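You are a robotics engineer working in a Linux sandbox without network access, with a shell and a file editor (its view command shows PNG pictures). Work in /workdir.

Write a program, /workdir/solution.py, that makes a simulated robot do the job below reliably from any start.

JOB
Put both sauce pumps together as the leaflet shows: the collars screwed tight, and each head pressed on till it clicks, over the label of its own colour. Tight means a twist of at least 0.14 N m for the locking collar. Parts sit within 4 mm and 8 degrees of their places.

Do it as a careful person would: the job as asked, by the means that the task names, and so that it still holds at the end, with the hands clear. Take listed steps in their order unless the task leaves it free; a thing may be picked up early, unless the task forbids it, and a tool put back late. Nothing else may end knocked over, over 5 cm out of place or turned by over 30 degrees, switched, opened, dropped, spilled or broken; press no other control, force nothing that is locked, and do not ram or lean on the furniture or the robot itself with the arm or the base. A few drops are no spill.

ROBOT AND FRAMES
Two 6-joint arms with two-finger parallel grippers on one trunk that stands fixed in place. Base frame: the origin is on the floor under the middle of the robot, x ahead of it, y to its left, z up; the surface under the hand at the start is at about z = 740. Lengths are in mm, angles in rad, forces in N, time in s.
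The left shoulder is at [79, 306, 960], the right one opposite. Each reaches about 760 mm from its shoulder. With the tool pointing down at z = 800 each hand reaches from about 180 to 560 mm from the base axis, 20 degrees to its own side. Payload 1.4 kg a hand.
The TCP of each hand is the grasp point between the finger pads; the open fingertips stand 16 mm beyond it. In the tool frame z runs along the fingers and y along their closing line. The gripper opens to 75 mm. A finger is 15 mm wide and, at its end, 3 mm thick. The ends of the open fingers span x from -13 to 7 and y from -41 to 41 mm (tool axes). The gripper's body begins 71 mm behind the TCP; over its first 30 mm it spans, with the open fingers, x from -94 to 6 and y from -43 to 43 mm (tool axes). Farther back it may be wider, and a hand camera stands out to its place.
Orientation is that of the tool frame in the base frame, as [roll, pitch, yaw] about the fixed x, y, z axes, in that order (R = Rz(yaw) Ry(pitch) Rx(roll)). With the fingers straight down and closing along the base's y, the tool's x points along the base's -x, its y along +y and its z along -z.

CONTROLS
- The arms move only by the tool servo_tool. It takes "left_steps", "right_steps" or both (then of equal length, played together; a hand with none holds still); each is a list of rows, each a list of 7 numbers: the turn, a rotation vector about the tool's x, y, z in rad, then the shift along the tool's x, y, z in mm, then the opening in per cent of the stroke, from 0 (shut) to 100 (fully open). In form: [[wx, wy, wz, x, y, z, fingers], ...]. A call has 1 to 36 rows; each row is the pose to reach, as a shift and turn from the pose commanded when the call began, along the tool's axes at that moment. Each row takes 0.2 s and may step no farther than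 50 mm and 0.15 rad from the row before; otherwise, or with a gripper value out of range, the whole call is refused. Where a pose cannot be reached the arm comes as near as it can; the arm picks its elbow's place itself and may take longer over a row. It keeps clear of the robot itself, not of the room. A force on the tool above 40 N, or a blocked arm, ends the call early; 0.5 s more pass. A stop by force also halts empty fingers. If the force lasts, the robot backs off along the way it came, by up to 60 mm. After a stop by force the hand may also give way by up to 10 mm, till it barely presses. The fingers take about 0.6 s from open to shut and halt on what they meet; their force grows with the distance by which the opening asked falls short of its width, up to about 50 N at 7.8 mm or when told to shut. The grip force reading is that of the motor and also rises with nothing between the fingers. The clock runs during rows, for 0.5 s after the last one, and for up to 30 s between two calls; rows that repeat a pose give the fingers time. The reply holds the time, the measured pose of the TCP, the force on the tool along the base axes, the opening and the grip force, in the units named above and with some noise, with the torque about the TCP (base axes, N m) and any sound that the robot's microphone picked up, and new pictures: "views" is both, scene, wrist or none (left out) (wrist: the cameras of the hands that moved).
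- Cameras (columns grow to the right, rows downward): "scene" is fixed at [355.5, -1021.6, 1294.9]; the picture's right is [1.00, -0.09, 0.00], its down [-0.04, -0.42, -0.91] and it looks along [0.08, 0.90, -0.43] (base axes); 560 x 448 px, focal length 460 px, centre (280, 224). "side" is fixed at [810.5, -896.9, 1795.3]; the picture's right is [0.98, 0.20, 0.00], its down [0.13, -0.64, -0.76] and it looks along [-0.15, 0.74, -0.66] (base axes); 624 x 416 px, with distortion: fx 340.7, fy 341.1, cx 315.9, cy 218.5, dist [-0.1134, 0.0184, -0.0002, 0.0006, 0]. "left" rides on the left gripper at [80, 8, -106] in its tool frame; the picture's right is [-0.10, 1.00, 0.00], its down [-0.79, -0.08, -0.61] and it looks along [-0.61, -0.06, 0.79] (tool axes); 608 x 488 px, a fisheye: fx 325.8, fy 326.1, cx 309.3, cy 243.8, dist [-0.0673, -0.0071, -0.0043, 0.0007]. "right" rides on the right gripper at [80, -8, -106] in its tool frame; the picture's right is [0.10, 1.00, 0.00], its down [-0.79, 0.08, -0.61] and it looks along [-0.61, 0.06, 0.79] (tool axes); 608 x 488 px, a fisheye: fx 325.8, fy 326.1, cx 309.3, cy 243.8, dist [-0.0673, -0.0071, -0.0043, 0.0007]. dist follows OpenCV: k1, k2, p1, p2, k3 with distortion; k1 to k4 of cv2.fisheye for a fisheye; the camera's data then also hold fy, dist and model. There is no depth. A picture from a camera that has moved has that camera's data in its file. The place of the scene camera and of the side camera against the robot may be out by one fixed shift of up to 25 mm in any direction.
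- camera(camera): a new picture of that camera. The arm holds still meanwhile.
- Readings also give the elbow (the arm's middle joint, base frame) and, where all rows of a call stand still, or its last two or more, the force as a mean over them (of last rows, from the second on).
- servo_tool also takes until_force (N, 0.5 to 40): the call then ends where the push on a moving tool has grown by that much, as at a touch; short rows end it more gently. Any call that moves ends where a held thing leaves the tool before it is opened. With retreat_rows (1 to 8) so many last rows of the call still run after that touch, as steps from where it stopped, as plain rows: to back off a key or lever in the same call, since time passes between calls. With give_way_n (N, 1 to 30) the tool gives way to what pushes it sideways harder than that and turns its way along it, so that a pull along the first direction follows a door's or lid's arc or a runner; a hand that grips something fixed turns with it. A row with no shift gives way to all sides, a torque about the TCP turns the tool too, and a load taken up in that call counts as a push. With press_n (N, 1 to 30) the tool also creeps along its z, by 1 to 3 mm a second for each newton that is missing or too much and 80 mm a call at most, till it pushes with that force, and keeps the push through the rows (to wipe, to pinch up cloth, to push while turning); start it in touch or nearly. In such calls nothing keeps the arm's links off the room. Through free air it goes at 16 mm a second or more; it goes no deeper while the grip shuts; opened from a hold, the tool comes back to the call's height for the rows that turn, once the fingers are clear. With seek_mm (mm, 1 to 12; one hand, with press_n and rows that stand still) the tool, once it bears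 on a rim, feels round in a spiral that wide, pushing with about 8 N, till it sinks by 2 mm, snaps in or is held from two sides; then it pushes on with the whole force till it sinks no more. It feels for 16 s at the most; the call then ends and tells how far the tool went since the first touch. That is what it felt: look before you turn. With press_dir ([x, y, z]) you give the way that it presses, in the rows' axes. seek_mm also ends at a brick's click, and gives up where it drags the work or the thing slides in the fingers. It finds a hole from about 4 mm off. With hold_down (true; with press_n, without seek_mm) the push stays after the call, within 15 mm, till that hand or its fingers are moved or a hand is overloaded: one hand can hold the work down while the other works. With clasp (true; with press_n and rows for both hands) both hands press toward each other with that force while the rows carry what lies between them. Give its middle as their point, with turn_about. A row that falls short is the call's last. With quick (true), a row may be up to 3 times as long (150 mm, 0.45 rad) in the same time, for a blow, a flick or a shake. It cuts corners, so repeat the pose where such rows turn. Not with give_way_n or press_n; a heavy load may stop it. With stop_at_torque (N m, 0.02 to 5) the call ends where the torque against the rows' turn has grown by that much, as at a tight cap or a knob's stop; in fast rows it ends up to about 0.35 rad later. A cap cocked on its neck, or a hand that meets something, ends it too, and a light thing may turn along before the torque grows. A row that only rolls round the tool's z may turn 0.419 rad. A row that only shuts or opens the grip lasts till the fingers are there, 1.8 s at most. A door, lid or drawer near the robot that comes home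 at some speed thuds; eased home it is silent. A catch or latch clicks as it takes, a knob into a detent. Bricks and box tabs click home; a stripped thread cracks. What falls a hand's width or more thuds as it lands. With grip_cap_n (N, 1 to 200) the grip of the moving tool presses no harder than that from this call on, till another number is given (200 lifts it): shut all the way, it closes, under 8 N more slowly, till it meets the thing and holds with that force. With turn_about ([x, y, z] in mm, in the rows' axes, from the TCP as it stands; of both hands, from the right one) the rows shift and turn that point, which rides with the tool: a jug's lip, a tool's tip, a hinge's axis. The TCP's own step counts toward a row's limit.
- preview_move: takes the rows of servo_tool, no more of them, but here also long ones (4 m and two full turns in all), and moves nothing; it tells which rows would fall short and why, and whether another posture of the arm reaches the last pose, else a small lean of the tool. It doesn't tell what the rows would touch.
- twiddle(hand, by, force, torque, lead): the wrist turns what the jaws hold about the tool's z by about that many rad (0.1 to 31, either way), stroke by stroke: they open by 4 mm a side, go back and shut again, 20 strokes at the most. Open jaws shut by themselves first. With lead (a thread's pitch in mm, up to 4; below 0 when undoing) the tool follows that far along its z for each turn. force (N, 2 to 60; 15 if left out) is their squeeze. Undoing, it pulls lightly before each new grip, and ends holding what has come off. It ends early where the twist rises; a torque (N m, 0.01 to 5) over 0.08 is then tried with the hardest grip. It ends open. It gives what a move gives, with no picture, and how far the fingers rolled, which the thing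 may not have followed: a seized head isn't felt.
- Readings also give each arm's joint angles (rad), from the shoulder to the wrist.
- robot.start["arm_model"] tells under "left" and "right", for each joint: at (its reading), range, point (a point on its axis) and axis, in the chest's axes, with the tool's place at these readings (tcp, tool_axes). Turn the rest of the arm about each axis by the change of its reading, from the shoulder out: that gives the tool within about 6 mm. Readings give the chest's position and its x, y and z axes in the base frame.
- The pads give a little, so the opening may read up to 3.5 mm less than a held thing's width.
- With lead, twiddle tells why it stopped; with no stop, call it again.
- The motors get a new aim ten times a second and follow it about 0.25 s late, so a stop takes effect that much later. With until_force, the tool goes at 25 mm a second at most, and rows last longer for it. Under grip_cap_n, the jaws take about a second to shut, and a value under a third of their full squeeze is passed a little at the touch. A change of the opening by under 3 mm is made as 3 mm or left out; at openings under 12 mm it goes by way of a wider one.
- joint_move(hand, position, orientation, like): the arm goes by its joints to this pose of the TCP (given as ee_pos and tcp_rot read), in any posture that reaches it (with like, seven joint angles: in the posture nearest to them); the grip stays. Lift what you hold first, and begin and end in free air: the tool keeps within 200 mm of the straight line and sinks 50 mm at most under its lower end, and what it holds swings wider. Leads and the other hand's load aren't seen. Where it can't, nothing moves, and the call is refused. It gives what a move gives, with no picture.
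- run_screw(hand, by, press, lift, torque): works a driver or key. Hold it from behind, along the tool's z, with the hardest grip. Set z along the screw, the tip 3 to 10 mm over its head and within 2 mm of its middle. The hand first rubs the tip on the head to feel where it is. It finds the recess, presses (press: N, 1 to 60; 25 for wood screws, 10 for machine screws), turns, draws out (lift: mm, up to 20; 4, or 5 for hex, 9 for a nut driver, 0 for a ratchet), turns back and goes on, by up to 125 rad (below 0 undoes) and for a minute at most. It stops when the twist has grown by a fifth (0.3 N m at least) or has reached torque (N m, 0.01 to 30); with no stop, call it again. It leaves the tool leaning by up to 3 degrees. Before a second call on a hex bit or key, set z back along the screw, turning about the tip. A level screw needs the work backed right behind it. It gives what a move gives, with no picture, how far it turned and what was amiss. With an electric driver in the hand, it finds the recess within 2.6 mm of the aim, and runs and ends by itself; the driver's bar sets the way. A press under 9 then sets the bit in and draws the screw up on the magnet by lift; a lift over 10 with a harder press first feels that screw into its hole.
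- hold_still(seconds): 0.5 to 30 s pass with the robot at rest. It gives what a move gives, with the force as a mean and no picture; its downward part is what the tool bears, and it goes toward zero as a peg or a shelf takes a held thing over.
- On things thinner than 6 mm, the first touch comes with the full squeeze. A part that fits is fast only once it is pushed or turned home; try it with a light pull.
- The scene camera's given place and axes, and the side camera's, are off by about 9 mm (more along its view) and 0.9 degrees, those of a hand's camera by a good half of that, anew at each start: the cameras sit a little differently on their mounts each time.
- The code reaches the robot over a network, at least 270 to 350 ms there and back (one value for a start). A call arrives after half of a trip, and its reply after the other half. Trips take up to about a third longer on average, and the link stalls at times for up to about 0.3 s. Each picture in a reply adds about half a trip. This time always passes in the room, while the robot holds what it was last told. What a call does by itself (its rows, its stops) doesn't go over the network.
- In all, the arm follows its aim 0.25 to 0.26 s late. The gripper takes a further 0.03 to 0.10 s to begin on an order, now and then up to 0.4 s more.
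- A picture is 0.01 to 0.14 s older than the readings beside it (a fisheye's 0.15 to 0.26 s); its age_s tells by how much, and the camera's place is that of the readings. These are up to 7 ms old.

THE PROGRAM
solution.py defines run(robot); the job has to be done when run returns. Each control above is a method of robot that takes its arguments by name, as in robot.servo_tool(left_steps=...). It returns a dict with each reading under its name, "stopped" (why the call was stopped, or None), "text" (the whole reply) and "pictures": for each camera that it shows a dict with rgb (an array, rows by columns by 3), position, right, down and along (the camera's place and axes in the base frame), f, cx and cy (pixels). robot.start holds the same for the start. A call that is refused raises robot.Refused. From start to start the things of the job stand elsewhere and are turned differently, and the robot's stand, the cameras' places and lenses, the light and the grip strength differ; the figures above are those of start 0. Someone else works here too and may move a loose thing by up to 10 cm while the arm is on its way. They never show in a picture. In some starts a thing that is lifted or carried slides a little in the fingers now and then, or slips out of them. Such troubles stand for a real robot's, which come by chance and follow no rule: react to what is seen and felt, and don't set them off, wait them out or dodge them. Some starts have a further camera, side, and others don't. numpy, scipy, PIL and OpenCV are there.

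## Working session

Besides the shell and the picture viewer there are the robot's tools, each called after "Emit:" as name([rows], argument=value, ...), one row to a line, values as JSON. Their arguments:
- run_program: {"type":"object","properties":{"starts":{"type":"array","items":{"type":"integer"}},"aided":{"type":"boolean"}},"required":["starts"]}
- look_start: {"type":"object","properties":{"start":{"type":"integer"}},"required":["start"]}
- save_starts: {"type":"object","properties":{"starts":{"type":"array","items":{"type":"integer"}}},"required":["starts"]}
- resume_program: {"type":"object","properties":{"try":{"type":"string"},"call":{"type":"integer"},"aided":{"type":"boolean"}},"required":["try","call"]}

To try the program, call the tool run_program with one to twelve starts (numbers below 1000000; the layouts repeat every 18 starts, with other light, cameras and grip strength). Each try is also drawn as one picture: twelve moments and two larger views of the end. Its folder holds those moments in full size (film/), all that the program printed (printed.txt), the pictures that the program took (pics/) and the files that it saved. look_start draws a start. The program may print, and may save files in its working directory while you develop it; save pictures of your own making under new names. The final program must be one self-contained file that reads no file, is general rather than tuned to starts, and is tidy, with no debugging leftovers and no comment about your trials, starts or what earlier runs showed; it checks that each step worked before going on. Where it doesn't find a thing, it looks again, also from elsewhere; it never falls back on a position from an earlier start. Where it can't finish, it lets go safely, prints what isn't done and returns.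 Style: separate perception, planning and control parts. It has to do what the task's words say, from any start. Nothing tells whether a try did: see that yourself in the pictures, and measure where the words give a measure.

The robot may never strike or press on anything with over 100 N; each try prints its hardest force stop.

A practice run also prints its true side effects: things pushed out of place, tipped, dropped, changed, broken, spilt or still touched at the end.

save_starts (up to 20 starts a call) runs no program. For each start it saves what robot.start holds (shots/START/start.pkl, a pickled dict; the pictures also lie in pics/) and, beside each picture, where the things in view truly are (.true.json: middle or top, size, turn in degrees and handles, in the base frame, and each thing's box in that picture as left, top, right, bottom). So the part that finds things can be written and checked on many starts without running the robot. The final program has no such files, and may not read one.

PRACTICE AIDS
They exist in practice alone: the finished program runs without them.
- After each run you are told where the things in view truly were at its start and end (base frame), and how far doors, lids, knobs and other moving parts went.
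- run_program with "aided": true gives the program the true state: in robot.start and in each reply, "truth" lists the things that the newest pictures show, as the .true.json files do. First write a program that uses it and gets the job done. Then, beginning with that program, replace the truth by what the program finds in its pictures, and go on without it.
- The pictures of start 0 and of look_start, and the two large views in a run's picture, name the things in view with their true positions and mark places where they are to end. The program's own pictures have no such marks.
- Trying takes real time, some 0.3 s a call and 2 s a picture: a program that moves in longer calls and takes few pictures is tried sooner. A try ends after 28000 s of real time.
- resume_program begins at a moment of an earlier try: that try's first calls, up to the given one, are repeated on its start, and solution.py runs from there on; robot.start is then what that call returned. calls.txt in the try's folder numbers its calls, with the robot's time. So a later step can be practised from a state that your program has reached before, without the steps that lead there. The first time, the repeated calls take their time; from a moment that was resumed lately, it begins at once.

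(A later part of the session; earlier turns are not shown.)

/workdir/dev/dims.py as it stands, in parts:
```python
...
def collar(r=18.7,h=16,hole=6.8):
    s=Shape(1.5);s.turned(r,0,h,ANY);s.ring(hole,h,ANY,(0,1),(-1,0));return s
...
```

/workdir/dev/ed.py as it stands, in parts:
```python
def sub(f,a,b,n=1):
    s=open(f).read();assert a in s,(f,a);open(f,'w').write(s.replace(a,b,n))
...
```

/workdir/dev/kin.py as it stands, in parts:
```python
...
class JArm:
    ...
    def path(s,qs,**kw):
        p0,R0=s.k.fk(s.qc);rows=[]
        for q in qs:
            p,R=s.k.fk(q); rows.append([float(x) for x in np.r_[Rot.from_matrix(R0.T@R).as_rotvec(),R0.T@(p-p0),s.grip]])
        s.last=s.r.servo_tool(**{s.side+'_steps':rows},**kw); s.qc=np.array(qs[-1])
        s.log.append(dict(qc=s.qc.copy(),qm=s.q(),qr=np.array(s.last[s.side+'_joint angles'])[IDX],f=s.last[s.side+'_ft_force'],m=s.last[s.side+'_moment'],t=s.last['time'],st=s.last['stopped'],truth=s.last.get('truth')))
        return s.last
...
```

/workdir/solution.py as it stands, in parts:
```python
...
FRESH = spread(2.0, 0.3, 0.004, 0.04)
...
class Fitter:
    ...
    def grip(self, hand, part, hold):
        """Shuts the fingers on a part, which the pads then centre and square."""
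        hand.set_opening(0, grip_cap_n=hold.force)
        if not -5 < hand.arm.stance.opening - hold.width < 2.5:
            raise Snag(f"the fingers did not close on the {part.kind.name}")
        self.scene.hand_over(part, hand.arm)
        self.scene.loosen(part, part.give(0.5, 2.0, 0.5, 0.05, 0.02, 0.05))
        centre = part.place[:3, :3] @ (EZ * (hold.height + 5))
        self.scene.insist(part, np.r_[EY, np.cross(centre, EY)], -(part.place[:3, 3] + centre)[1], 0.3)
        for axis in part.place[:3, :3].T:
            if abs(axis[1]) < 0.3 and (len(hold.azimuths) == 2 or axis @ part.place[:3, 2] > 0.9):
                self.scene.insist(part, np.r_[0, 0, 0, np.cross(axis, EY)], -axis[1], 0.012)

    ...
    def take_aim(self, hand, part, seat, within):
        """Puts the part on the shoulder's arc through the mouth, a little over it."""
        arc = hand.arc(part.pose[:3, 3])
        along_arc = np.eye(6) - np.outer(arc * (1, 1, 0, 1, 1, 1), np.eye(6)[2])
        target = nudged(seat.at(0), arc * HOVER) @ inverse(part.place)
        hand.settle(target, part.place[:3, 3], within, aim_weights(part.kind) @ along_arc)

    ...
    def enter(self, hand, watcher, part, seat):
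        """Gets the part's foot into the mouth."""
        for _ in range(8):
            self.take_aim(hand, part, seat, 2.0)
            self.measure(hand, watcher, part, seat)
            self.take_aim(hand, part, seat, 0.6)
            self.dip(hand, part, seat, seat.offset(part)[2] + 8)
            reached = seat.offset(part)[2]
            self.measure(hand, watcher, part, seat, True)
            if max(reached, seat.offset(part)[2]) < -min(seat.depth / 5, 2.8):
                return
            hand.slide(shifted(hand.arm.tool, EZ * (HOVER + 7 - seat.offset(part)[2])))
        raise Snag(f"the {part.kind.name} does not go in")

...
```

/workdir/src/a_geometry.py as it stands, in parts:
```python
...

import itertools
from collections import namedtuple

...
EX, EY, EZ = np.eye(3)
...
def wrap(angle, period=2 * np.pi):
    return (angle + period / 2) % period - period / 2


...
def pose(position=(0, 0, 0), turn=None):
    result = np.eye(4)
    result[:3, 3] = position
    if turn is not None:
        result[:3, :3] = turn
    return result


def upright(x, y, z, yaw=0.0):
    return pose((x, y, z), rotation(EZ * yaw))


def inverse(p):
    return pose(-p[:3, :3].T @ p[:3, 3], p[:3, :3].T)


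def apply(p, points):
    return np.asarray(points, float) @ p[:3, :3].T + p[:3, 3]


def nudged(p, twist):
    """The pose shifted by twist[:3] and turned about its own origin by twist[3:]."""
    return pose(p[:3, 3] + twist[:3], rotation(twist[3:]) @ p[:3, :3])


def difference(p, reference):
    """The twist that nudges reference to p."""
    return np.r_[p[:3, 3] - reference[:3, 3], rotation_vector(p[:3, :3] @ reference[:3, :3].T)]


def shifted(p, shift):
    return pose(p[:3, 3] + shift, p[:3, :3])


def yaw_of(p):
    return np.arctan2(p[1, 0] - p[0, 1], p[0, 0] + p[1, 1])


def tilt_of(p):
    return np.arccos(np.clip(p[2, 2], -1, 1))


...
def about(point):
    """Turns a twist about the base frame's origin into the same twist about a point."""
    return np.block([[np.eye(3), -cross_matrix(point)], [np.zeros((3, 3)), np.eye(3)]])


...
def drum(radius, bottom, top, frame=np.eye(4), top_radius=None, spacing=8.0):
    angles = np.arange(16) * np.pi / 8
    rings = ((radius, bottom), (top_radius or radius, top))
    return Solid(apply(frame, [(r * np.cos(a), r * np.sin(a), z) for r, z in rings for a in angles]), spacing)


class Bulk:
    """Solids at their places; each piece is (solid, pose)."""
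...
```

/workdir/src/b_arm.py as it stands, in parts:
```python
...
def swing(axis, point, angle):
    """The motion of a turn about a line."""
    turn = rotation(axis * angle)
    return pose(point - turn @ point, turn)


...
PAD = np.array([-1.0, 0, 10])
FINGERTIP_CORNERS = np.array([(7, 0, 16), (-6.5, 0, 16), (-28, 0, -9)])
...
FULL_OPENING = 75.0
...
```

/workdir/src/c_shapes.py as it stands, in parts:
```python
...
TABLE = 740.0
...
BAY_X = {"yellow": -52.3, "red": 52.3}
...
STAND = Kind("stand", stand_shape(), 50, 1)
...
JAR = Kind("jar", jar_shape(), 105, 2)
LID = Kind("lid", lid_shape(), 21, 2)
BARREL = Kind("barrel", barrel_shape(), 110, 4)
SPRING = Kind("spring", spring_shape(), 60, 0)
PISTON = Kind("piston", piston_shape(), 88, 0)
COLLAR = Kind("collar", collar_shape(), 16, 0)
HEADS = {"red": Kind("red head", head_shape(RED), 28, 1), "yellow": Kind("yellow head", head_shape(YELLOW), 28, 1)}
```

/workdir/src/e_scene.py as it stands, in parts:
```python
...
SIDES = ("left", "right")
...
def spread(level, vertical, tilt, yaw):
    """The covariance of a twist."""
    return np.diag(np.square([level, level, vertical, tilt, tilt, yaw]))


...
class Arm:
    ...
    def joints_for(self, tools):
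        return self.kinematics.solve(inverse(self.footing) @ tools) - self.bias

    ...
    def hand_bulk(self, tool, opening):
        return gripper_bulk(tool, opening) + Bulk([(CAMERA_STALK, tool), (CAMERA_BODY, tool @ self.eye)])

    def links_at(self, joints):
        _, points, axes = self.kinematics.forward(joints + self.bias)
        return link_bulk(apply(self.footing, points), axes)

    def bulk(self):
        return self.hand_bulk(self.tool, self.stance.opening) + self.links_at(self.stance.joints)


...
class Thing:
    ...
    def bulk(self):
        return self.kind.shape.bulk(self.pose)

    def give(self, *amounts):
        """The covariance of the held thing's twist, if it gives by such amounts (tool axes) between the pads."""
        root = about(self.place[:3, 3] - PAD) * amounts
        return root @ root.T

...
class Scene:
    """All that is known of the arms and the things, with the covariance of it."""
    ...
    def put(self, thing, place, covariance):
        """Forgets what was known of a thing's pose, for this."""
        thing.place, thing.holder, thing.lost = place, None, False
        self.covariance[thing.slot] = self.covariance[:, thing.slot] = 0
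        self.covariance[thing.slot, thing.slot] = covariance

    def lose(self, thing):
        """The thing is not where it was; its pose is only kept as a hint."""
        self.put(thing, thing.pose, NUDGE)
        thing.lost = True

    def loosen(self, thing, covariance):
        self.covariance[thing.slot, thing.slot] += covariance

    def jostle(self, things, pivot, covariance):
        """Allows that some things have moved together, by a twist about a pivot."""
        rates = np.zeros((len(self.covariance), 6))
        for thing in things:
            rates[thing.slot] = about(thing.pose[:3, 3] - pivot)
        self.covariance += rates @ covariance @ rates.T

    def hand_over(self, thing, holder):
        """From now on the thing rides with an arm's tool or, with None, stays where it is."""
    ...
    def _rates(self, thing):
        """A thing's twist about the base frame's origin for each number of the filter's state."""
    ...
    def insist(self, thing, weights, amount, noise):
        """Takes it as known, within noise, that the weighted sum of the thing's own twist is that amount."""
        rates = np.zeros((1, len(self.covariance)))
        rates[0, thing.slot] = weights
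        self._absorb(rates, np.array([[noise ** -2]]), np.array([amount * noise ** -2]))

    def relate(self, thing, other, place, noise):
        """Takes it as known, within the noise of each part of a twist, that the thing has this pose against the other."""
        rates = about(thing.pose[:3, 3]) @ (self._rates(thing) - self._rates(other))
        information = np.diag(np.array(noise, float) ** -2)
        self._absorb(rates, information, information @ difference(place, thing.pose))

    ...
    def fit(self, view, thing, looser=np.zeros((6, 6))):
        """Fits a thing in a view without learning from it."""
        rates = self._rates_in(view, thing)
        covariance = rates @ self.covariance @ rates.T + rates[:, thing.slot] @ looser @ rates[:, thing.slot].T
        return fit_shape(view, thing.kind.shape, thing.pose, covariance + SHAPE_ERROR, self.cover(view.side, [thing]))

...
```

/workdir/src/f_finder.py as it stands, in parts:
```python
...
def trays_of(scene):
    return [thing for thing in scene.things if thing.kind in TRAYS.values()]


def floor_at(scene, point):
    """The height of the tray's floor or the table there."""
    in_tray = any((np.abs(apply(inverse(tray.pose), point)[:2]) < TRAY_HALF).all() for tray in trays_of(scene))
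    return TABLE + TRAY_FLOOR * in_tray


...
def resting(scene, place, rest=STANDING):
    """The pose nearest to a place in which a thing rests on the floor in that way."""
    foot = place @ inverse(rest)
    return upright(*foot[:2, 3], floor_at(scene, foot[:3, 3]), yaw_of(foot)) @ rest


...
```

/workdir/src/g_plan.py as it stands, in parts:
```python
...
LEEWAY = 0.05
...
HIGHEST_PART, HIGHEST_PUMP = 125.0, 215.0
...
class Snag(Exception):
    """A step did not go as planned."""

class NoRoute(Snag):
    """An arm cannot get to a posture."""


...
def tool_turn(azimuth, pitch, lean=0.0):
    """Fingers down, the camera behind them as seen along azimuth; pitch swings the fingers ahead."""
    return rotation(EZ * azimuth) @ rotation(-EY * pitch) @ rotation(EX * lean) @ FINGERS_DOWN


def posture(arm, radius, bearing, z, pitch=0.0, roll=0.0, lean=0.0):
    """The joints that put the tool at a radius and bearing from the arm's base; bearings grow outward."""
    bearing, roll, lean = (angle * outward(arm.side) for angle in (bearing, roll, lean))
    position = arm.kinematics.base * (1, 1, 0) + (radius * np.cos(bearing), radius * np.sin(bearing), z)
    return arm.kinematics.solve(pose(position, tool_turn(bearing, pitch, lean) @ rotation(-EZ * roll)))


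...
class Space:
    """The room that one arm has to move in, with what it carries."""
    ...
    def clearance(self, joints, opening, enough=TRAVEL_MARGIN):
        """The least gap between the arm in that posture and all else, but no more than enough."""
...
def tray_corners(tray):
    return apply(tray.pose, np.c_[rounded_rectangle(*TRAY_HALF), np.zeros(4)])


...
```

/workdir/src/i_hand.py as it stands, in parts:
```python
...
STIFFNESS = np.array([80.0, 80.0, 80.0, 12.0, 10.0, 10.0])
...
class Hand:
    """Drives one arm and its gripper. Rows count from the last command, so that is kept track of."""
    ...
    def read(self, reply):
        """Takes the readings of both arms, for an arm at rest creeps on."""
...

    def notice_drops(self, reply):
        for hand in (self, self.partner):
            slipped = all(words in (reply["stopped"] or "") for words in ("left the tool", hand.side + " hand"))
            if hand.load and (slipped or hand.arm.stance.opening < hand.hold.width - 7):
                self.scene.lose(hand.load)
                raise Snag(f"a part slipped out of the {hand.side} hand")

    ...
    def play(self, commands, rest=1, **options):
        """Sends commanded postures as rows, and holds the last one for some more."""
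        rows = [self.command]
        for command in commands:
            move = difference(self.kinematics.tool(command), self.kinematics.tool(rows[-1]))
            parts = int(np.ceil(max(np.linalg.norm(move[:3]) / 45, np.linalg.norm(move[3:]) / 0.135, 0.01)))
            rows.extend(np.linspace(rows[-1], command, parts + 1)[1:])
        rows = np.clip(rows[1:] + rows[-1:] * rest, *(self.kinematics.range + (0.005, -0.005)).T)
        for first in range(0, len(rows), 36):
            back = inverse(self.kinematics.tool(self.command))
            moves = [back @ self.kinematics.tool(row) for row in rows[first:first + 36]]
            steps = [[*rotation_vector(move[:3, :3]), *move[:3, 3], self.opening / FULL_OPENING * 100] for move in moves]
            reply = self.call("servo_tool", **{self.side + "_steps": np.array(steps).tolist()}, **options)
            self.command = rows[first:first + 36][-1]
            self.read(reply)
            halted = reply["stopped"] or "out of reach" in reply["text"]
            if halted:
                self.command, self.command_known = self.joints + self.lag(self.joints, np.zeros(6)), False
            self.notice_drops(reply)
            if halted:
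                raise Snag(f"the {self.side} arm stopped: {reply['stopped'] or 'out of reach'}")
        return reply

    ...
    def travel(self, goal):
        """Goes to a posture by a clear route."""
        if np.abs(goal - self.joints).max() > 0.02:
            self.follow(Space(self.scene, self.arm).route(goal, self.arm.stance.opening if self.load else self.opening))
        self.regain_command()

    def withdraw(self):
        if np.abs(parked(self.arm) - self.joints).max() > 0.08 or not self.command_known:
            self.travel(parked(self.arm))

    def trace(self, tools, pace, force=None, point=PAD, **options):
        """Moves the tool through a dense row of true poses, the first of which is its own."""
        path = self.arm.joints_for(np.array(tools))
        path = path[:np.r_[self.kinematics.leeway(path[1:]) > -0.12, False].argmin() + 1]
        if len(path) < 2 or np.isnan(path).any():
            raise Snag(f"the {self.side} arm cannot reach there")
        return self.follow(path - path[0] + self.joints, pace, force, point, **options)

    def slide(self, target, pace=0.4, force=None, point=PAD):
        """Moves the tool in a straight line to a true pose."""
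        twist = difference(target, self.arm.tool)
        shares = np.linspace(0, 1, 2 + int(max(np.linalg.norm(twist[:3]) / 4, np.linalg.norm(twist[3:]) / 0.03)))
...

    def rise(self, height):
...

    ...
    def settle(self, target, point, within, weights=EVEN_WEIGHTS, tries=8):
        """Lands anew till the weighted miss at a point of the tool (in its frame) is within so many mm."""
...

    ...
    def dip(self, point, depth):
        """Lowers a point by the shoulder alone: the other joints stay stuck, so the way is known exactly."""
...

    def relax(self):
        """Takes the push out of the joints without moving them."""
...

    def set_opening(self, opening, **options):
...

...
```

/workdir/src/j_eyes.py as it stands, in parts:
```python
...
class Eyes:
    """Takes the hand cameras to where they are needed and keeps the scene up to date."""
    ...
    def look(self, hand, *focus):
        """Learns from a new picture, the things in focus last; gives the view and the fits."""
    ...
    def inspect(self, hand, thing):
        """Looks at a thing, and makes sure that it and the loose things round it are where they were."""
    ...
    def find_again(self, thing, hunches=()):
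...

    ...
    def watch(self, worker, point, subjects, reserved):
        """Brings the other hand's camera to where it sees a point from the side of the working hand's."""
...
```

View /workdir/start0/pics/000_scene.png

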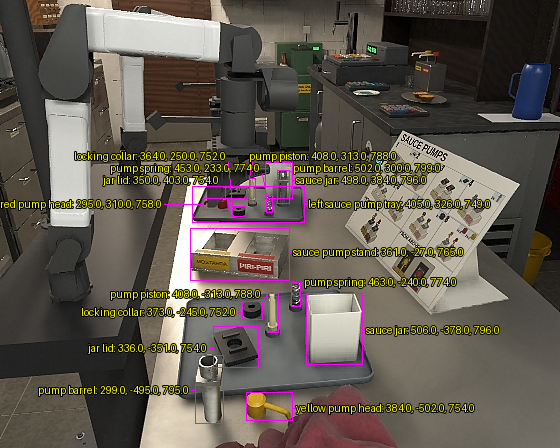

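```bash
cd /workdir; cat dev/ed.py
cat > src/h_grips.py <<'EOF'


# ======================================================================
# Planning: where each part goes
# ======================================================================

# How a part goes in: into which thing, through a mouth how high on that one, how deep it is pushed and how much farther
# it gets later; from what depth on it has entered, and how far short it is still home; from how high it is brought,
# with which pushes in turn, and with how much play (level, vertical, tilt, yaw) it sits in the end.
Fitting = namedtuple("Fitting", "support mouth depth farther entry short clear forces play")
HEAD_FITTING = Fitting(PISTON, 88, 12, 0, 1.5, 1.5, 16, (6, 10, 14, 18, 22, 26, 30, 33), (0.6, 1.0, 0.02, 0.05))
FITTINGS = {JAR: Fitting(STAND, 50, 44, 0, 2.8, 2.5, 16, (3, 6, 10), (1.2, 0.6, 0.005, 0.025)),
            LID: Fitting(JAR, 105, 6, 0, 1.2, 0.8, 16, (6, 12, 20, 28), (0.3, 0.5, 0.005, 0.008)),
            BARREL: Fitting(LID, 14, 80, 0, 2.8, 2.0, 16, (4, 8, 14), (0.7, 0.6, 0.007, 0.06)),
            SPRING: Fitting(BARREL, 110, 36, 68, 2.8, 10, 16, (0, 2), (1.0, 1.0, 0.01, 1)),
            PISTON: Fitting(BARREL, 110, 44, 0, 2.8, 2.0, 16, (2, 6, 10, 16), (0.7, 1.5, 0.025, 1)),
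            COLLAR: Fitting(PISTON, 75, 36.7, 6, 2.8, 2.5, 29, (3, 5, 7), (0.8, 1.5, 0.015, 1)),
            **{kind: HEAD_FITTING for kind in HEADS.values()}}


class Seat:
    """A part's place: down through the mouth of its support, on the parts of the earlier seats."""

    def __init__(self, part, colour, stand, earlier):
        self.part, self.colour, self.earlier = part, colour, list(earlier)
        self.fitting, self.stack = FITTINGS[part.kind], [seat.part for seat in earlier]
        self.support = next(thing for thing in (stand, *self.stack) if thing.kind is self.fitting.support)
        self.guide = stand if part.kind.folds == 1 else self.support
        self.mouth = np.array([BAY_X[colour] * (self.support is stand), 0, self.fitting.mouth])
        self.depth, self.turn = self.fitting.depth, 0.0

    def at(self, height):
        """The part's pose with its foot so far above the mouth."""
        return upright(*(apply(self.support.pose, self.mouth) + EZ * height), yaw_of(self.guide.pose) + self.turn)

    @property
    def home(self):
        return self.at(-self.depth)

    @property
    def height(self):
        """How far the part's foot is above the mouth."""
        return self.part.pose[2, 3] - self.at(0)[2, 3]

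    def go_farther(self):
        self.depth = self.fitting.depth + self.fitting.farther

    def yaw_miss(self, place):
        """How far a place is turned from the nearest turn in which the part fits."""
        folds = self.part.kind.folds
        return wrap(yaw_of(place) - yaw_of(self.home), 2 * np.pi / folds) if folds else 0.0

    def align(self, place):
        """Of the turns in which the part fits, takes the one nearest to a place."""
        self.turn += yaw_of(place) - yaw_of(self.home) - self.yaw_miss(place)

    def in_line(self, aside, tilt):
        mouth = apply(inverse(self.part.pose), self.at(0)[:3, 3])
        return not self.part.lost and np.linalg.norm(mouth[:2]) < aside and tilt_of(self.part.pose) < tilt

    def has_entered(self):
        return self.in_line(5, 0.2) and self.height < -self.fitting.entry

    def holds(self):
        """Whether the part sits as it should."""
        return (self.in_line(3.5, 0.1) and -3.5 < self.height + self.depth < self.fitting.short + 1
                and abs(self.yaw_miss(self.part.pose)) < 0.1)

    def bind(self, scene):
        """Tells the scene that the fitted part may have moved, but only within its play."""
        play = spread(*self.fitting.play)
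        self.align(self.part.pose)
        scene.loosen(self.part, play / 4)
        scene.relate(self.part, self.support, self.home, play)


def plan_seats(scene, stand):
    """All seats in the leaflet's order; of two like parts, each bay gets the one on its side."""
    pumps = []
    for colour, x in BAY_X.items():
        seats = []
        for kind in (JAR, LID, BARREL, SPRING, PISTON, COLLAR, HEADS[colour]):
            alike = [thing for thing in scene.things if thing.kind is kind]
            part = max(alike, key=lambda thing: thing.pose[1, 3] * x * np.copysign(1, stand.pose[1, 0]))
            seats.append(Seat(part, colour, stand, seats))
        pumps.append(seats)
    return [seat for pair in zip(*pumps) for seat in pair]


# ======================================================================
# Planning: grips, and which arm takes a part where
# ======================================================================

# A way to hold a part: the fingertips' height over its foot, its width between the pads, the squeeze,
# the sides to take it from, and what it costs to use this hold.
Hold = namedtuple("Hold", "height width force azimuths cost", defaults=[0])
ALL_ROUND = tuple(np.radians(range(0, 360, 15)))
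ACROSS, ALONG = (np.pi / 2, -np.pi / 2), (0, np.pi)
BESIDE_SPOUT = tuple(side + np.radians(turn) for side in ACROSS for turn in range(-45, 46, 15))
HOLDS = {JAR: [Hold(80, 58, 18, ACROSS)], LID: [Hold(7, 58, 25, ACROSS), Hold(15.5, 50, 25, ALONG, 2)],
         BARREL: [Hold(95, 26, 30, ALL_ROUND)], SPRING: [Hold(44, 17.6, 15, ALL_ROUND)],
         PISTON: [Hold(60, 12.1, 25, ALL_ROUND)], COLLAR: [Hold(3, 37.6, 30, ALL_ROUND)],
         **{kind: [Hold(6, 29.6, 45, BESIDE_SPOUT)] for kind in HEADS.values()}}
PITCHES = np.radians([0, 10, 20, 30, 40, 50, -10, -20, -30, -40])
SPARE_OPENING, RELEASE_OPENING = 22.0, 12.0
OVER_PART, OVER_PISTON = 38.0, 65.0

# An arm's trip with a part: the grip is the tool's pose in the part's frame, the goal the part's pose at the end.
Leg = namedtuple("Leg", "arm hold grip goal cost")


def grip_of(hold, azimuth, pitch):
    turn = tool_turn(azimuth, pitch)
    lowest = ((FINGERTIP_CORNERS - PAD) @ turn[2]).min()
    return pose(EZ * (hold.height - lowest) - turn @ PAD, turn)


def fingertips_height(tools):
    return (tools[..., 2, :3] @ FINGERTIP_CORNERS.T).min(-1) + tools[..., 2, 3]


def headroom(tool, things):
    """How far a tool must rise for its fingertips to be well over some things."""
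    return max(thing.bulk().corners()[:, 2].max() for thing in things) + 12 - fingertips_height(tool)


def alike_poses(kind, place):
    """All poses in which an upright part looks the same."""
    count = kind.folds or len(ALL_ROUND)
    return np.array([place @ upright(0, 0, 0, 2 * np.pi * k / count) for k in range(count)])


class Stop:
    """Prices tool poses at which an arm takes or leaves a part, coming from so many mm above."""

    def __init__(self, scene, arm, part, rise, spare, ignored=()):
        self.scene, self.arm, self.rise, self.spare = scene, arm, rise, spare
        self.space = Space(scene, arm, (part, *ignored), with_other_arm=False)
        self.space.load = []
        self.known = {}

    def strain(self, tools):
        """Grows as the joints near their ends; infinite beyond."""
        raised = tools.copy()
        raised[..., 2, 3] += self.rise
        joints = self.arm.joints_for(tools)
        leeway = np.minimum(self.arm.kinematics.leeway(joints), self.arm.kinematics.leeway(self.arm.joints_for(raised)))
        return np.where(leeway > LEEWAY, 0.12 / np.maximum(leeway, LEEWAY) + 0.05 * joints[..., 5] ** 2, np.inf)

    def crowding(self, tool, hold):
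        """Grows as the arm nears other things; infinite where it would touch them."""
        key = tool.round(3).tobytes()
        if key not in self.known:
            opening = min(hold.width + self.spare, FULL_OPENING)
            gap = min(self.space.clearance(self.arm.joints_for(shifted(tool, EZ * up)), opening, 12)
                      for up in (0, min(self.rise, 30)))
            self.known[key] = ((12 - gap) / 5) ** 2 if gap > 1 else np.inf
        return self.known[key]


def best_leg(kind, place, taking, goals, leaving):
    """The cheapest way for an arm to take a part from a place to one of some goals, or None."""
    holds, grips = zip(*((hold, grip_of(hold, azimuth, pitch)) for hold in HOLDS[kind]
                         for azimuth in hold.azimuths for pitch in PITCHES))
    starts = place @ np.array(grips)
    starts[:, 2, 3] += np.maximum(floor_at(taking.scene, place[:3, 3]) + 2.5 - fingertips_height(starts), 0)
    grips = inverse(place) @ starts
    ends = goals @ grips[:, None]
    slants = np.arccos(np.clip(-starts[:, 2, 2], -1, 1)) ** 2 + np.arccos(np.clip(-grips[:, 2, 2], -1, 1)) ** 2
    costs = np.where(np.abs(starts[:, 2, 1]) < 0.2, 2.5 * slants + 30 * starts[:, 2, 1] ** 2, np.inf)
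    costs = (costs + taking.strain(starts) + [hold.cost for hold in holds])[:, None] + leaving.strain(ends)
    best = None
    for k, g in zip(*np.unravel_index(np.argsort(costs, axis=None), costs.shape)):
        if costs[k, g] >= (best.cost if best else np.inf):
            break
        cost = costs[k, g] + taking.crowding(starts[k], holds[k])
        cost += leaving.crowding(ends[k, g], holds[k]) if cost < np.inf else 0
        if cost < (best.cost if best else np.inf):
            best = Leg(leaving.arm, holds[k], grips[k], goals[g], cost)
    return best


def cheapest(legs):
    return min(filter(None, legs), key=lambda leg: leg.cost, default=None)


def free_spots(scene, part, count):
    """Clear, level places between and on the trays, the nearest to both arms first."""
    corners = np.vstack([tray_corners(tray) for tray in trays_of(scene)])[:, :2]
    edges = ConvexHull(corners).equations
    grid = np.mgrid[tuple(slice(low, high, 25) for low, high in zip(corners.min(0), corners.max(0)))].reshape(2, -1).T
    grid = grid[(grid @ edges[:, :2].T + edges[:, 2]).max(1) < -45]
    reach = np.max([np.linalg.norm(grid - arm.kinematics.base[:2], axis=1) for arm in scene.arms.values()], axis=0)
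    others, room, spots = scene.bulk([part]), drum(55, 0, 110), []
    for x, y in grid[np.argsort(reach)]:
        spot = resting(scene, upright(x, y, 0))
        if all(np.linalg.norm((spot - other)[:2, 3]) > 40 for other in spots) and Bulk([(room, spot)]).gap(others, 1) > 0:
            spots.append(spot)
        if len(spots) == count:
            break
    return spots


def plan_leg(scene, seat):
    """The next leg on a part's way to its seat, and whether it ends there; if not, it ends at a spot to change grip."""
    part, kind, arms = seat.part, seat.part.kind, scene.arms.values()
    taking = [Stop(scene, arm, part, OVER_PART, SPARE_OPENING) for arm in arms]
    seating = [Stop(scene, arm, part, seat.depth + seat.fitting.clear, RELEASE_OPENING, seat.stack) for arm in arms]

    def to_seat(place):
        return cheapest(best_leg(kind, place, take, alike_poses(kind, seat.home), leave)
                        for take, leave in zip(taking, seating))

    direct = to_seat(part.pose)
    best, least = direct, direct.cost if direct else np.inf
    if least > 7:
        turns = np.arange(0, 2 * np.pi / kind.folds, np.pi / 6) if kind.folds else [0]
        for spot, yaw in itertools.product(free_spots(scene, part, 6), turns):
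            spot = spot @ upright(0, 0, 0, yaw)
            second = to_seat(spot)
            if second and second.cost + 3 < least:
                first = cheapest(best_leg(kind, part.pose, stop, alike_poses(kind, spot), stop) for stop in taking)
                if first and first.cost + second.cost + 2 < least:
                    best, least = first, first.cost + second.cost + 2
    if best is None:
        raise Snag(f"no grip takes the {kind.name} to its place")
    return best, best is direct


def plan_push(scene, seat):
    """How to take hold again of a part that has entered its seat."""
    stops = (Stop(scene, arm, seat.part, OVER_PISTON, RELEASE_OPENING, seat.stack) for arm in scene.arms.values())
    leg = cheapest(best_leg(seat.part.kind, seat.part.pose, stop, seat.home[None], stop) for stop in stops)
    if leg is None:
        raise Snag(f"no grip gets at the {seat.part.kind.name} in its place")
    return leg


def plan_parking(scene, part, hold):
    """A free spot on which the arm that holds a part can stand it."""
    stop = Stop(scene, part.holder, part, OVER_PART, RELEASE_OPENING)
    goals = np.array([spot @ upright(0, 0, 0, yaw) for spot in free_spots(scene, part, 14) for yaw in ALL_ROUND])
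    tools = goals.reshape(-1, 4, 4) @ inverse(part.place)
    strains = stop.strain(tools)
    for k in np.argsort(strains):
        if strains[k] < np.inf and stop.crowding(tools[k], hold) < 2:
            return goals[k]
    raise Snag(f"there is no room to put the {part.kind.name} down")


# How an arm turns a collar: the pitch of its grip, the side from which it begins, and how far it goes on clockwise.
Stroke = namedtuple("Stroke", "arm pitch azimuth sweep merit")


def plan_stroke(scene, seat):
    """The longest stroke that either arm can give a collar in one hold; the hand comes and goes at its middle."""
    hold, step = HOLDS[COLLAR][0], np.pi / 18
    foot, best = pose(seat.part.pose[:3, 3]), None
    for pitch, arm in itertools.product(sorted(PITCHES, key=abs), scene.arms.values()):
        tools = np.array([foot @ grip_of(hold, -step * k, pitch) for k in range(36)])
        usable = arm.kinematics.leeway(arm.joints_for(tools)) > 0.1
        if best is None or usable.sum() * step - 3 * abs(pitch) > best.merit:
            stop = Stop(scene, arm, seat.part, OVER_PISTON, RELEASE_OPENING, seat.stack)
            usable[usable] = [stop.crowding(tool, hold) < 3 for tool in tools[usable]]
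            steps = np.array([np.r_[np.roll(usable, -k), False].argmin() - 1 for k in range(36)])
            first, sweep = steps.argmax(), steps.max() * step
            stroke = Stroke(arm, pitch, -step * first, sweep, sweep - 3 * abs(pitch))
            middle = foot @ grip_of(hold, stroke.azimuth - sweep / 2, pitch)
            if sweep > 0.4 and stop.strain(middle) < np.inf and (best is None or stroke.merit > best.merit):
                best = stroke
    if best is None:
        raise Snag("no arm can turn the collar")
    return best
EOF
cat > src/k_fitter.py <<'EOF'


# ======================================================================
# Control: taking parts up and putting them down
# ======================================================================

UNTOUCHED = spread(0.1, 0.1, 0.002, 0.002)
TOUCHED = spread(0.5, 0.7, 0.01, 0.01)
LET_GO = spread(1.0, 1.5, 0.015, 0.02)


class Handler:
    """Grips and releases parts, by eye. The worker is the hand that last went for one."""

    def __init__(self, scene, hands, eyes):
        self.scene, self.hands, self.eyes = scene, hands, eyes
        self.worker = hands["left"]

    def reach_for(self, arm, part, target, opening, beside=()):
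        """Brings an open hand down, past the things beside a part, to a pose that is a function of the part's."""
        hand = self.hands[arm.side]
        hand.partner.withdraw()
        self.worker, hand.opening = hand, min(opening, FULL_OPENING)
        lift = EZ * headroom(target(), (part, *beside))
        above = shifted(target(), lift)
        hand.travel(Space(self.scene, arm).raised(arm.joints_for(above), max(TABLE + 150 - above[2, 3], 30)))
        self.eyes.inspect(hand, part)
        hand.travel(arm.joints_for(shifted(target(), lift)))
        self.eyes.inspect(hand, part)
        hand.settle(shifted(target(), lift), PAD, 2.0, np.diag([1, 1, 0.3, 35, 35, 35]))
        hand.slide(target())

    def grip(self, part, hold, target):
        """Shuts the fingers on a part, which the pads then centre and square."""
        hand = self.worker
        self.eyes.inspect(hand, part)
        hand.settle(target(), PAD, 1.3)
        hand.hold = hold
        hand.set_opening(0, grip_cap_n=hold.force)
        if not -5 < hand.arm.stance.opening - hold.width < 2.5:
            self.scene.lose(part)
            raise Snag(f"the fingers did not close on the {part.kind.name}")
        self.scene.hand_over(part, hand.arm)
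        self.scene.loosen(part, part.give(0.5, 2.0, 0.5, 0.05, 0.02, 0.05))
        centre = part.place[:3, :3] @ (EZ * (hold.height + 5))
        self.scene.insist(part, np.r_[EY, np.cross(centre, EY)], -(part.place[:3, 3] + centre)[1], 0.3)
        for axis in part.place[:3, :3].T:
            if abs(axis[1]) < 0.3 and (len(hold.azimuths) == 2 or axis @ part.place[:3, 2] > 0.9):
                self.scene.insist(part, np.r_[0, 0, 0, np.cross(axis, EY)], -axis[1], 0.012)

    def take(self, part, leg, beside=()):
        def target():
            return part.pose @ leg.grip

        self.reach_for(leg.arm, part, target, leg.hold.width + SPARE_OPENING, beside)
        self.grip(part, leg.hold, target)

    def pick_up(self, part, leg):
        self.take(part, leg)
        self.worker.rise(25)
        self.scene.loosen(part, TOUCHED)
        self.eyes.look(self.worker, part)

    def release(self):
        hand = self.worker
        hand.relax()
        self.scene.hand_over(hand.load, None)
        hand.set_opening(hand.hold.width + RELEASE_OPENING)

    def let_go(self, beside=()):
        part = self.worker.load
        self.release()
        self.scene.loosen(part, LET_GO)
        self.worker.rise(headroom(self.worker.arm.tool, (part, *beside)))

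    def set_down(self, spot):
        """Stands the held part on a free spot."""
        hand, part = self.worker, self.worker.load
        hand.travel(hand.arm.joints_for(shifted(spot, EZ * 25) @ inverse(part.place)))
        self.scene.loosen(part, UNTOUCHED)
        self.eyes.look(hand, part)
        hand.settle(shifted(spot, EZ * 15) @ inverse(part.place), part.place[:3, 3], 2.0)
        hand.slide(shifted(spot, -EZ) @ inverse(part.place), 0.25, (0, 2), part.place[:3, 3])
        self.let_go()
        self.scene.put(part, resting(self.scene, part.pose), FRESH)
        self.eyes.inspect(hand, part)

    def put_aside(self):
        """Stands whatever is held on a free spot."""
        hand = self.worker
        if hand.load:
            hand.partner.withdraw()
            self.eyes.look(hand, hand.load)
            self.set_down(plan_parking(self.scene, hand.load, hand.hold))

    def back_off(self, seat):
        """After a snag, frees the worker from what it is at; it keeps a part that has not entered its seat."""
        hand = self.worker
        if hand.load and seat.has_entered():
            self.release()
            self.scene.loosen(seat.part, LET_GO)
        elif not hand.load and hand.opening == 0:
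            hand.set_opening(hand.hold.width + RELEASE_OPENING)
        if hand.arm.tool[2, 3] < TABLE + HIGHEST_PUMP + 25:
            with contextlib.suppress(OutOfReach):
                hand.rise(25 if hand.load else OVER_PISTON)


# ======================================================================
# Control: fitting a part into its seat
# ======================================================================

HOVER = 7.0
JOSTLE = spread(0.6, 0.02, 0.001, 0.01)


class Fitter:
    """Sets one part into its seat, while the other hand's camera watches from the side."""

    def __init__(self, handler, seat):
        self.handler, self.scene, self.eyes = handler, handler.scene, handler.eyes
        self.seat, self.part = seat, seat.part
        self.name = f"fitting the {self.part.kind.name} of the {seat.colour} pump"
        self.watcher = None

    @property
    def hand(self):
        return self.handler.worker

    @property
    def foot(self):
        """The held part's foot in the tool's frame."""
        return self.part.place[:3, 3]

    def tool_for(self, place):
        return place @ inverse(self.part.place)

    def measure(self, touched=True):
        """Looks at the part and its seat with both cameras; gives how well the part shows."""
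        seat = self.seat
        self.scene.loosen(self.part, TOUCHED if touched else UNTOUCHED)
        if touched and seat.stack:
            self.scene.jostle(seat.stack, seat.stack[0].pose[:3, 3], JOSTLE)
            for earlier in seat.earlier:
                earlier.bind(self.scene)
        fits = [self.eyes.look(hand, seat.support, self.part)[1][self.part] for hand in (self.watcher, self.hand) if hand]
        return sum(fit.quality * fit.extent for fit in fits) / (sum(fit.extent for fit in fits) + 1)

    def fetch(self):
        """Gets the part into a hand that can take it to its seat, by way of a free spot if need be."""
        self.handler.put_aside()
        for _ in range(4):
            leg, direct = plan_leg(self.scene, self.seat)
            self.handler.pick_up(self.part, leg)
            if direct:
                return self.seat.align(leg.goal)
            self.handler.set_down(leg.goal)
        raise Snag(f"no grip takes the {self.part.kind.name} to its place")

    def bring(self):
        self.hand.travel(self.hand.arm.joints_for(self.tool_for(self.seat.at(self.seat.fitting.clear))))
        self.eyes.inspect(self.hand, self.seat.support)
        self.call_watcher()

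    def call_watcher(self):
        arm, seat, tool = self.hand.arm, self.seat, self.tool_for(self.seat.home)
        reserved = arm.hand_bulk(tool, arm.stance.opening) + arm.links_at(arm.joints_for(tool))
        self.watcher = self.eyes.watch(self.hand, seat.at(5)[:3, 3], (self.part, seat.support, *seat.stack), reserved)
        self.measure()

    def take_aim(self, within):
        """Puts the part on the shoulder's arc through the mouth, a little over it."""
        arc, folds = self.hand.arc(self.part.pose[:3, 3]), self.part.kind.folds
        along_arc = np.eye(6) - np.outer(arc * (1, 1, 0, 1, 1, 1), np.eye(6)[2])
        weights = np.diag([1, 1, 0.3, 14, 14, 80 / folds if folds else 3])
        self.hand.settle(self.tool_for(nudged(self.seat.at(0), arc * HOVER)), self.foot, within, weights @ along_arc)

    def enter(self):
        """Gets the part's foot into the mouth."""
        seat = self.seat
        for _ in range(8):
            self.take_aim(2.0)
            self.measure(touched=False)
            self.take_aim(0.6)
            self.hand.dip(self.part.pose[:3, 3], seat.height + 8)
            felt = seat.has_entered()
            self.measure()
            if felt and seat.has_entered():
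                return
            self.hand.rise(2 * HOVER - seat.height)
        raise Snag(f"the {self.part.kind.name} does not go in")

    def take_again(self):
        """Takes hold of the part where it has entered."""
        self.seat.align(self.part.pose)
        self.handler.take(self.part, plan_push(self.scene, self.seat), self.seat.stack)
        self.call_watcher()

    def push_home(self):
        """Takes the part down stride by stride, harder each time that it falls short; a head has to click."""
        seat, clicks = self.seat, self.hand.clicks
        stride, forces, pushed = np.clip(seat.depth / 3, 4, 20), list(seat.fitting.forces), 0
        while forces and seat.has_entered():
            goal = max(seat.height - stride, -seat.depth)
            self.hand.slide(self.tool_for(seat.at(goal)), 0.25, (pushed, forces[0]), self.foot)
            pushed = forces[0]
            self.measure()
            if self.hand.clicks > clicks if seat.fitting is HEAD_FITTING else seat.height < seat.fitting.short - seat.depth:
                return
            if goal == -seat.depth or seat.height > goal + stride / 3:
                forces.pop(0)
        raise Snag(f"the {self.part.kind.name} does not go home")

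    def check(self):
        """Makes sure that the part sits in its place; a spring must have dropped out of sight."""
        shown = self.measure()
        if self.part.kind is SPRING and shown < LIKELY_FIT:
            self.seat.go_farther()
            self.scene.put(self.part, self.seat.home, spread(*self.seat.fitting.play))
        elif self.part.kind is SPRING or not self.seat.holds():
            raise Snag(f"the {self.part.kind.name} does not sit right")

    def do(self):
        if not self.seat.has_entered():
            self.fetch()
            self.bring()
            self.enter()
        else:
            self.take_again()
        self.push_home()
        self.handler.let_go(self.seat.stack)
        self.check()
        self.part.fitted = True
        self.hand.partner.withdraw()
EOF
cat > src/k_screwer.py <<'EOF'


# ======================================================================
# Control: screwing a collar on
# ======================================================================

THREAD_LEAD = 2.0
TIGHT = 0.27
STACK_PLAY = 0.09


class Screwer:
    """Turns one collar stroke by stroke, in ever smaller steps as the twist (N m) rises, till it is tight."""

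    def __init__(self, handler, seat):
        self.handler, self.scene, self.seat, self.collar = handler, handler.scene, seat, seat.part
        self.name = f"screwing the collar of the {seat.colour} pump tight"
        self.hold, self.stroke = HOLDS[COLLAR][0], None
        self.idle_moments = []
        self.turned, self.tight = 0.0, False

    @property
    def hand(self):
        return self.handler.worker

    def tool_at(self, angle):
        """The tool's pose so far into a stroke."""
        return pose(self.collar.pose[:3, 3]) @ grip_of(self.hold, self.stroke.azimuth - angle, self.stroke.pitch)

    def swing_round(self, start, end):
        """Takes the open hand round the collar from one angle of the stroke to another."""
        astray = difference(self.hand.arm.tool, self.tool_at(start))
        self.hand.trace([nudged(self.tool_at(start + share * (end - start)), astray * (1 - share))
                         for share in np.linspace(0, 1, 50)], 1.0)

    def twist(self):
        """The moment against the turn, beyond what the arm's own friction showed while the collar ran free."""
        if len(self.idle_moments) < 8:
            self.idle_moments.append(self.hand.wrench[5])
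        return self.hand.wrench[5] - np.median(self.idle_moments)

    def turn(self):
        """One stroke with the collar in hand; gives how far it went."""
        first, axis, point = self.hand.arm.tool, self.collar.middle, self.collar.place[:3, 3]

        def turn_to(angle, force):
            target = shifted(swing(EZ, axis, -angle) @ first, -EZ * THREAD_LEAD * angle / (2 * np.pi))
            self.hand.slide(target, 0.8, force, point)

        angle, twist = 0.0, 0.1 if self.idle_moments else 0.0
        while angle < self.stroke.sweep and twist < TIGHT:
            angle = min(angle + (0.3 if twist < 0.08 else 0.06 if twist < 0.15 else 0.025), self.stroke.sweep)
            turn_to(angle, 2.5)
            twist = self.twist()
        self.tight = twist >= TIGHT
        if self.tight:
            angle -= STACK_PLAY + twist / STIFFNESS[5]
            turn_to(angle, 0)
        self.turned += angle
        return angle

    def check(self):
        """Makes sure that the collar got tight at the bottom of its thread."""
        self.seat.go_farther()
        self.handler.eyes.look(self.hand, self.seat.support, self.collar)
        if not (self.tight and self.seat.holds()):
            raise Snag("the collar does not get tight in its place")

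    def do(self):
        self.stroke = self.stroke or plan_stroke(self.scene, self.seat)
        angle = middle = self.stroke.sweep / 2
        self.handler.reach_for(self.stroke.arm, self.collar, lambda: self.tool_at(middle),
                               self.hold.width + RELEASE_OPENING, self.seat.stack)
        self.tight, enough = False, self.turned + 8 * np.pi
        while not self.tight and self.turned < enough:
            self.swing_round(angle, 0)
            self.handler.grip(self.collar, self.hold, lambda: self.tool_at(0))
            angle = self.turn()
            self.handler.release()
            self.scene.loosen(self.collar, spread(0.7, 0.7, 0.01, 0.01))
        self.swing_round(angle, middle)
        self.hand.rise(headroom(self.hand.arm.tool, self.seat.stack))
        self.check()
EOF
cat > src/l_job.py <<'EOF'


# ======================================================================
# The job
# ======================================================================

ATTEMPTS = 6


class Job:
    """Takes the leaflet's steps in their order; after a snag it finds out how things stand and tries again."""

    def __init__(self, robot):
        self.scene = Scene(robot.start)
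        self.hands = {side: Hand(robot, self.scene, side) for side in SIDES}
        self.hands["left"].partner, self.hands["right"].partner = self.hands["right"], self.hands["left"]
        self.eyes = Eyes(self.scene, self.hands)
        self.handler = Handler(self.scene, self.hands, self.eyes)
        self.seats, self.steps = [], []

    def prepare(self):
        self.persist(self.eyes.survey)
        self.seats = plan_seats(self.scene, self.eyes.stand)
        for seat in self.seats:
            self.steps.append(Fitter(self.handler, seat))
            if seat.part.kind is COLLAR:
                self.steps.append(Screwer(self.handler, seat))

    def work(self):
        while self.steps:
            self.persist(self.steps[0].do)
            print("Done:", self.steps.pop(0).name)

    @property
    def seat(self):
        """The seat that is being worked on."""
        return self.steps[0].seat if self.steps else None

    def persist(self, action):
        for attempt in range(ATTEMPTS):
            try:
                if attempt:
                    self.recover()
                return action()
            except Snag as snag:
                print("Snag:", snag)
        raise Snag(f"{ATTEMPTS} attempts were in vain")

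    def recover(self):
        """Frees the hands and finds again all that is lost."""
        self.handler.back_off(self.seat)
        self.eyes.withdraw()
        if self.eyes.stand and self.eyes.stand.lost:
            fitted = [seat for seat in self.seats if seat.part.fitted]
            for seat in fitted:
                self.scene.lose(seat.part)
            self.eyes.find_again(self.eyes.stand)
            for seat in fitted:
                self.scene.put(seat.part, seat.home, FRESH)
        for thing in self.scene.things:
            if thing.lost:
                self.eyes.find_again(thing, self.seat.halts() if self.seat and thing is self.seat.part else ())

    def finish(self):
        """Puts down what is still held, takes the hands away, and tells what is not done."""
        for action in (self.handler.put_aside, self.eyes.withdraw):
            for attempt in range(3):
                with contextlib.suppress(Snag):
                    if attempt or self.steps:
                        self.handler.back_off(self.seat)
                    action()
                    break
        undone = [step.name for step in self.steps] if self.seats else ["the whole job"]
        print("Not done: " + "; ".join(undone) if undone else "Both pumps are together.")


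def run(robot):
    job = Job(robot)
    try:
        job.prepare()
        job.work()
    except Snag as snag:
        print("Giving up:", snag)
    finally:
        job.finish()
EOF
python - <<'EOF'
import sys; sys.path.insert(0,'dev')
from ed import *
sub('src/a_geometry.py','import itertools\n','import contextlib\nimport itertools\n')
sub('src/g_plan.py','''class NoRoute(Snag):
    """An arm cannot get to a posture."""
''','''class OutOfReach(Snag):
    """An arm cannot get where it should."""
''')
sub('src/h_grips.py','''    def go_farther(self):''','''    def halts(self):
        """Where the part may have come to rest if it slipped out over its seat."""
        return [self.at(height) for height in (0, -self.fitting.depth / 2, -self.fitting.depth, -self.depth)]

    def go_farther(self):''')
sub('src/e_scene.py','''    def relate(self, thing, other, place, noise):
        """Takes it as known, within the noise of each part of a twist, that the thing has this pose against the other."""
        rates = about(thing.pose[:3, 3]) @ (self._rates(thing) - self._rates(other))
        information = np.diag(np.array(noise, float) ** -2)
''','''    def relate(self, thing, other, place, covariance):
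        """Takes it as known, within the covariance of a twist, that the thing has this pose against the other."""
        rates = about(thing.pose[:3, 3]) @ (self._rates(thing) - self._rates(other))
        information = np.linalg.inv(covariance)
''')
sub('src/i_hand.py','''    def notice_drops(self, reply):
        for hand in (self, self.partner):
            slipped = all(words in (reply["stopped"] or "") for words in ("left the tool", hand.side + " hand"))
            if hand.load and (slipped or hand.arm.stance.opening < hand.hold.width - 7):
''','''    def notice_drops(self):
        for hand in (self, self.partner):
            if hand.load and hand.arm.stance.opening < hand.hold.width - 7:
''')
sub('src/i_hand.py','self.notice_drops(reply)','self.notice_drops()')
EOF
sed -i 's/NoRoute/OutOfReach/g' src/*.py
sed -i 's/raise Snag(f"the {self.side} arm cannot reach there")/raise OutOfReach(f"the {self.side} arm cannot reach there")/' src/i_hand.py
grep -n "OutOfReach" src/*.py; grep -n "truth\|def start_truth" dev/truth.py | head; cat dev/t19.py
```

```text
def sub(f,a,b,n=1):
    s=open(f).read();assert a in s,(f,a);open(f,'w').write(s.replace(a,b,n))
def between(f,a,b,new):
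    s=open(f).read();i=s.index(a);k=s.index(b,i) if b else len(s);open(f,'w').write(s[:i]+new+s[k:])
src/g_plan.py:21:class OutOfReach(Snag):
src/g_plan.py:91:            raise OutOfReach(f"the {self.arm.side} arm cannot reach there")
src/g_plan.py:112:            raise OutOfReach(f"the {self.arm.side} arm has no clear route")
src/i_hand.py:156:            raise OutOfReach(f"the {self.side} arm cannot reach there")
src/i_hand.py:183:            raise OutOfReach(f"the {self.side} arm cannot reach there")
src/j_eyes.py:128:            except OutOfReach:
src/k_fitter.py:105:            with contextlib.suppress(OutOfReach):
2:def truth_poses(things):
10:def start_truth(s):
15:    out=truth_poses(seen.values())
exec(open('/workdir/dev/lib2.py').read())
def load(s):
    st,out=pickle.load(open(glob.glob(f'/workdir/runs/0*_start{s}/survey.pkl')[-1],'rb'))
    sc=Scene(st)
    views=[View(p,side,{k:Stance(*v) for k,v in stn.items()}) for p,side,stn,_ in out]
    return sc,views
if __name__=='__main__':
  for s in map(int,sys.argv[1:]):
    sc,views=load(s);T=start_truth(s);t0=time.time()
    for side in SIDES:
        vs=[v for v in views if v.side==side]
        print([round(sc.study_fingers(v).quality,2) for v in vs[:2]],end=' ')
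        stand=sight_stand(sc,vs)
        print(side,stand and difference(stand.pose,T[0][1]),round(time.time()-t0,1))
        print([round(sc.study(v,[stand])[stand].quality,2) for v in vs])
    print(s,difference(stand.pose,T[0][1]))
```

```bash
cd /workdir; wc -l src/*.py; grep -n "contextlib\|def halts\|def relate\|def notice_drops\|class OutOfReach" src/*.py; python -c "
import glob
exec(compile(''.join(open(f).read() for f in sorted(glob.glob('src/*.py'))),'SRC','exec')); print('ok')"; python -m pyflakes --version 2>&1 | head -1; cat dev/truth.py; ls runs/011_start0 runs/035_start0
```

```text
   181 src/a_geometry.py
   121 src/b_arm.py
   256 src/c_shapes.py
   221 src/d_view.py
   317 src/e_scene.py
   256 src/f_finder.py
   171 src/g_plan.py
   277 src/h_grips.py
   222 src/i_hand.py
   143 src/j_eyes.py
   234 src/k_fitter.py
    83 src/k_screwer.py
    85 src/l_job.py
  2567 total
src/a_geometry.py:3:import contextlib
src/e_scene.py:218:    def relate(self, thing, other, place, covariance):
src/g_plan.py:21:class OutOfReach(Snag):
src/h_grips.py:45:    def halts(self):
src/i_hand.py:64:    def notice_drops(self):
src/k_fitter.py:105:            with contextlib.suppress(OutOfReach):
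src/l_job.py:68:                with contextlib.suppress(Snag):
ok
python3.13: No module named pyflakes
KN={'sauce pump stand':STAND,'sauce jar':JAR,'jar lid':LID,'pump barrel':BARREL,'pump spring':SPRING,'pump piston':PISTON,'locking collar':COLLAR,'yellow pump head':HEADS['yellow'],'red pump head':HEADS['red'],'left sauce pump tray':TRAYS['left'],'right sauce pump tray':TRAYS['right']}
def truth_poses(things):
    out=[]
    for t in things:
        if t['name'] not in KN: continue
        p=upright(*t['centre'][:2],t['foot_top_z'][0],np.radians(t['yaw']))
        if 'head' in t['name']: p=p@pose((0,22,0))
        out.append((KN[t['name']],p))
    return out
def start_truth(s):
    import glob,json
    seen={}
    for f in sorted(glob.glob(f'/workdir/shots/{s%18}/pics/*.true.json')):
        for t in json.load(open(f))['things']: seen[(t['name'],tuple(t['centre']))]=t
    out=truth_poses(seen.values())
    sy=[p for n,p in out if n is STAND][0][1,3]
    for nm,sg in (('left',1),('right',-1)):
        if not any(n is TRAYS[nm] for n,p in out):
            pi=[p for n,p in out if n is PISTON and (p[1,3]-sy)*sg>0][0]
            out.append((TRAYS[nm],pi@pose((-12*sg,-5,-4))))
    return sorted(out,key=lambda x:(x[0] is not STAND,'tray' not in x[0].name))
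runs/011_start0:
calls.txt
film
film.png
pics
printed.txt
solution.py
survey.pkl

runs/035_start0:
calls.txt
ck_767.pkl
ck_774.pkl
ck_802.pkl
film
film.png
log.txt
looks.pkl
pics
printed.txt
solution.py
```

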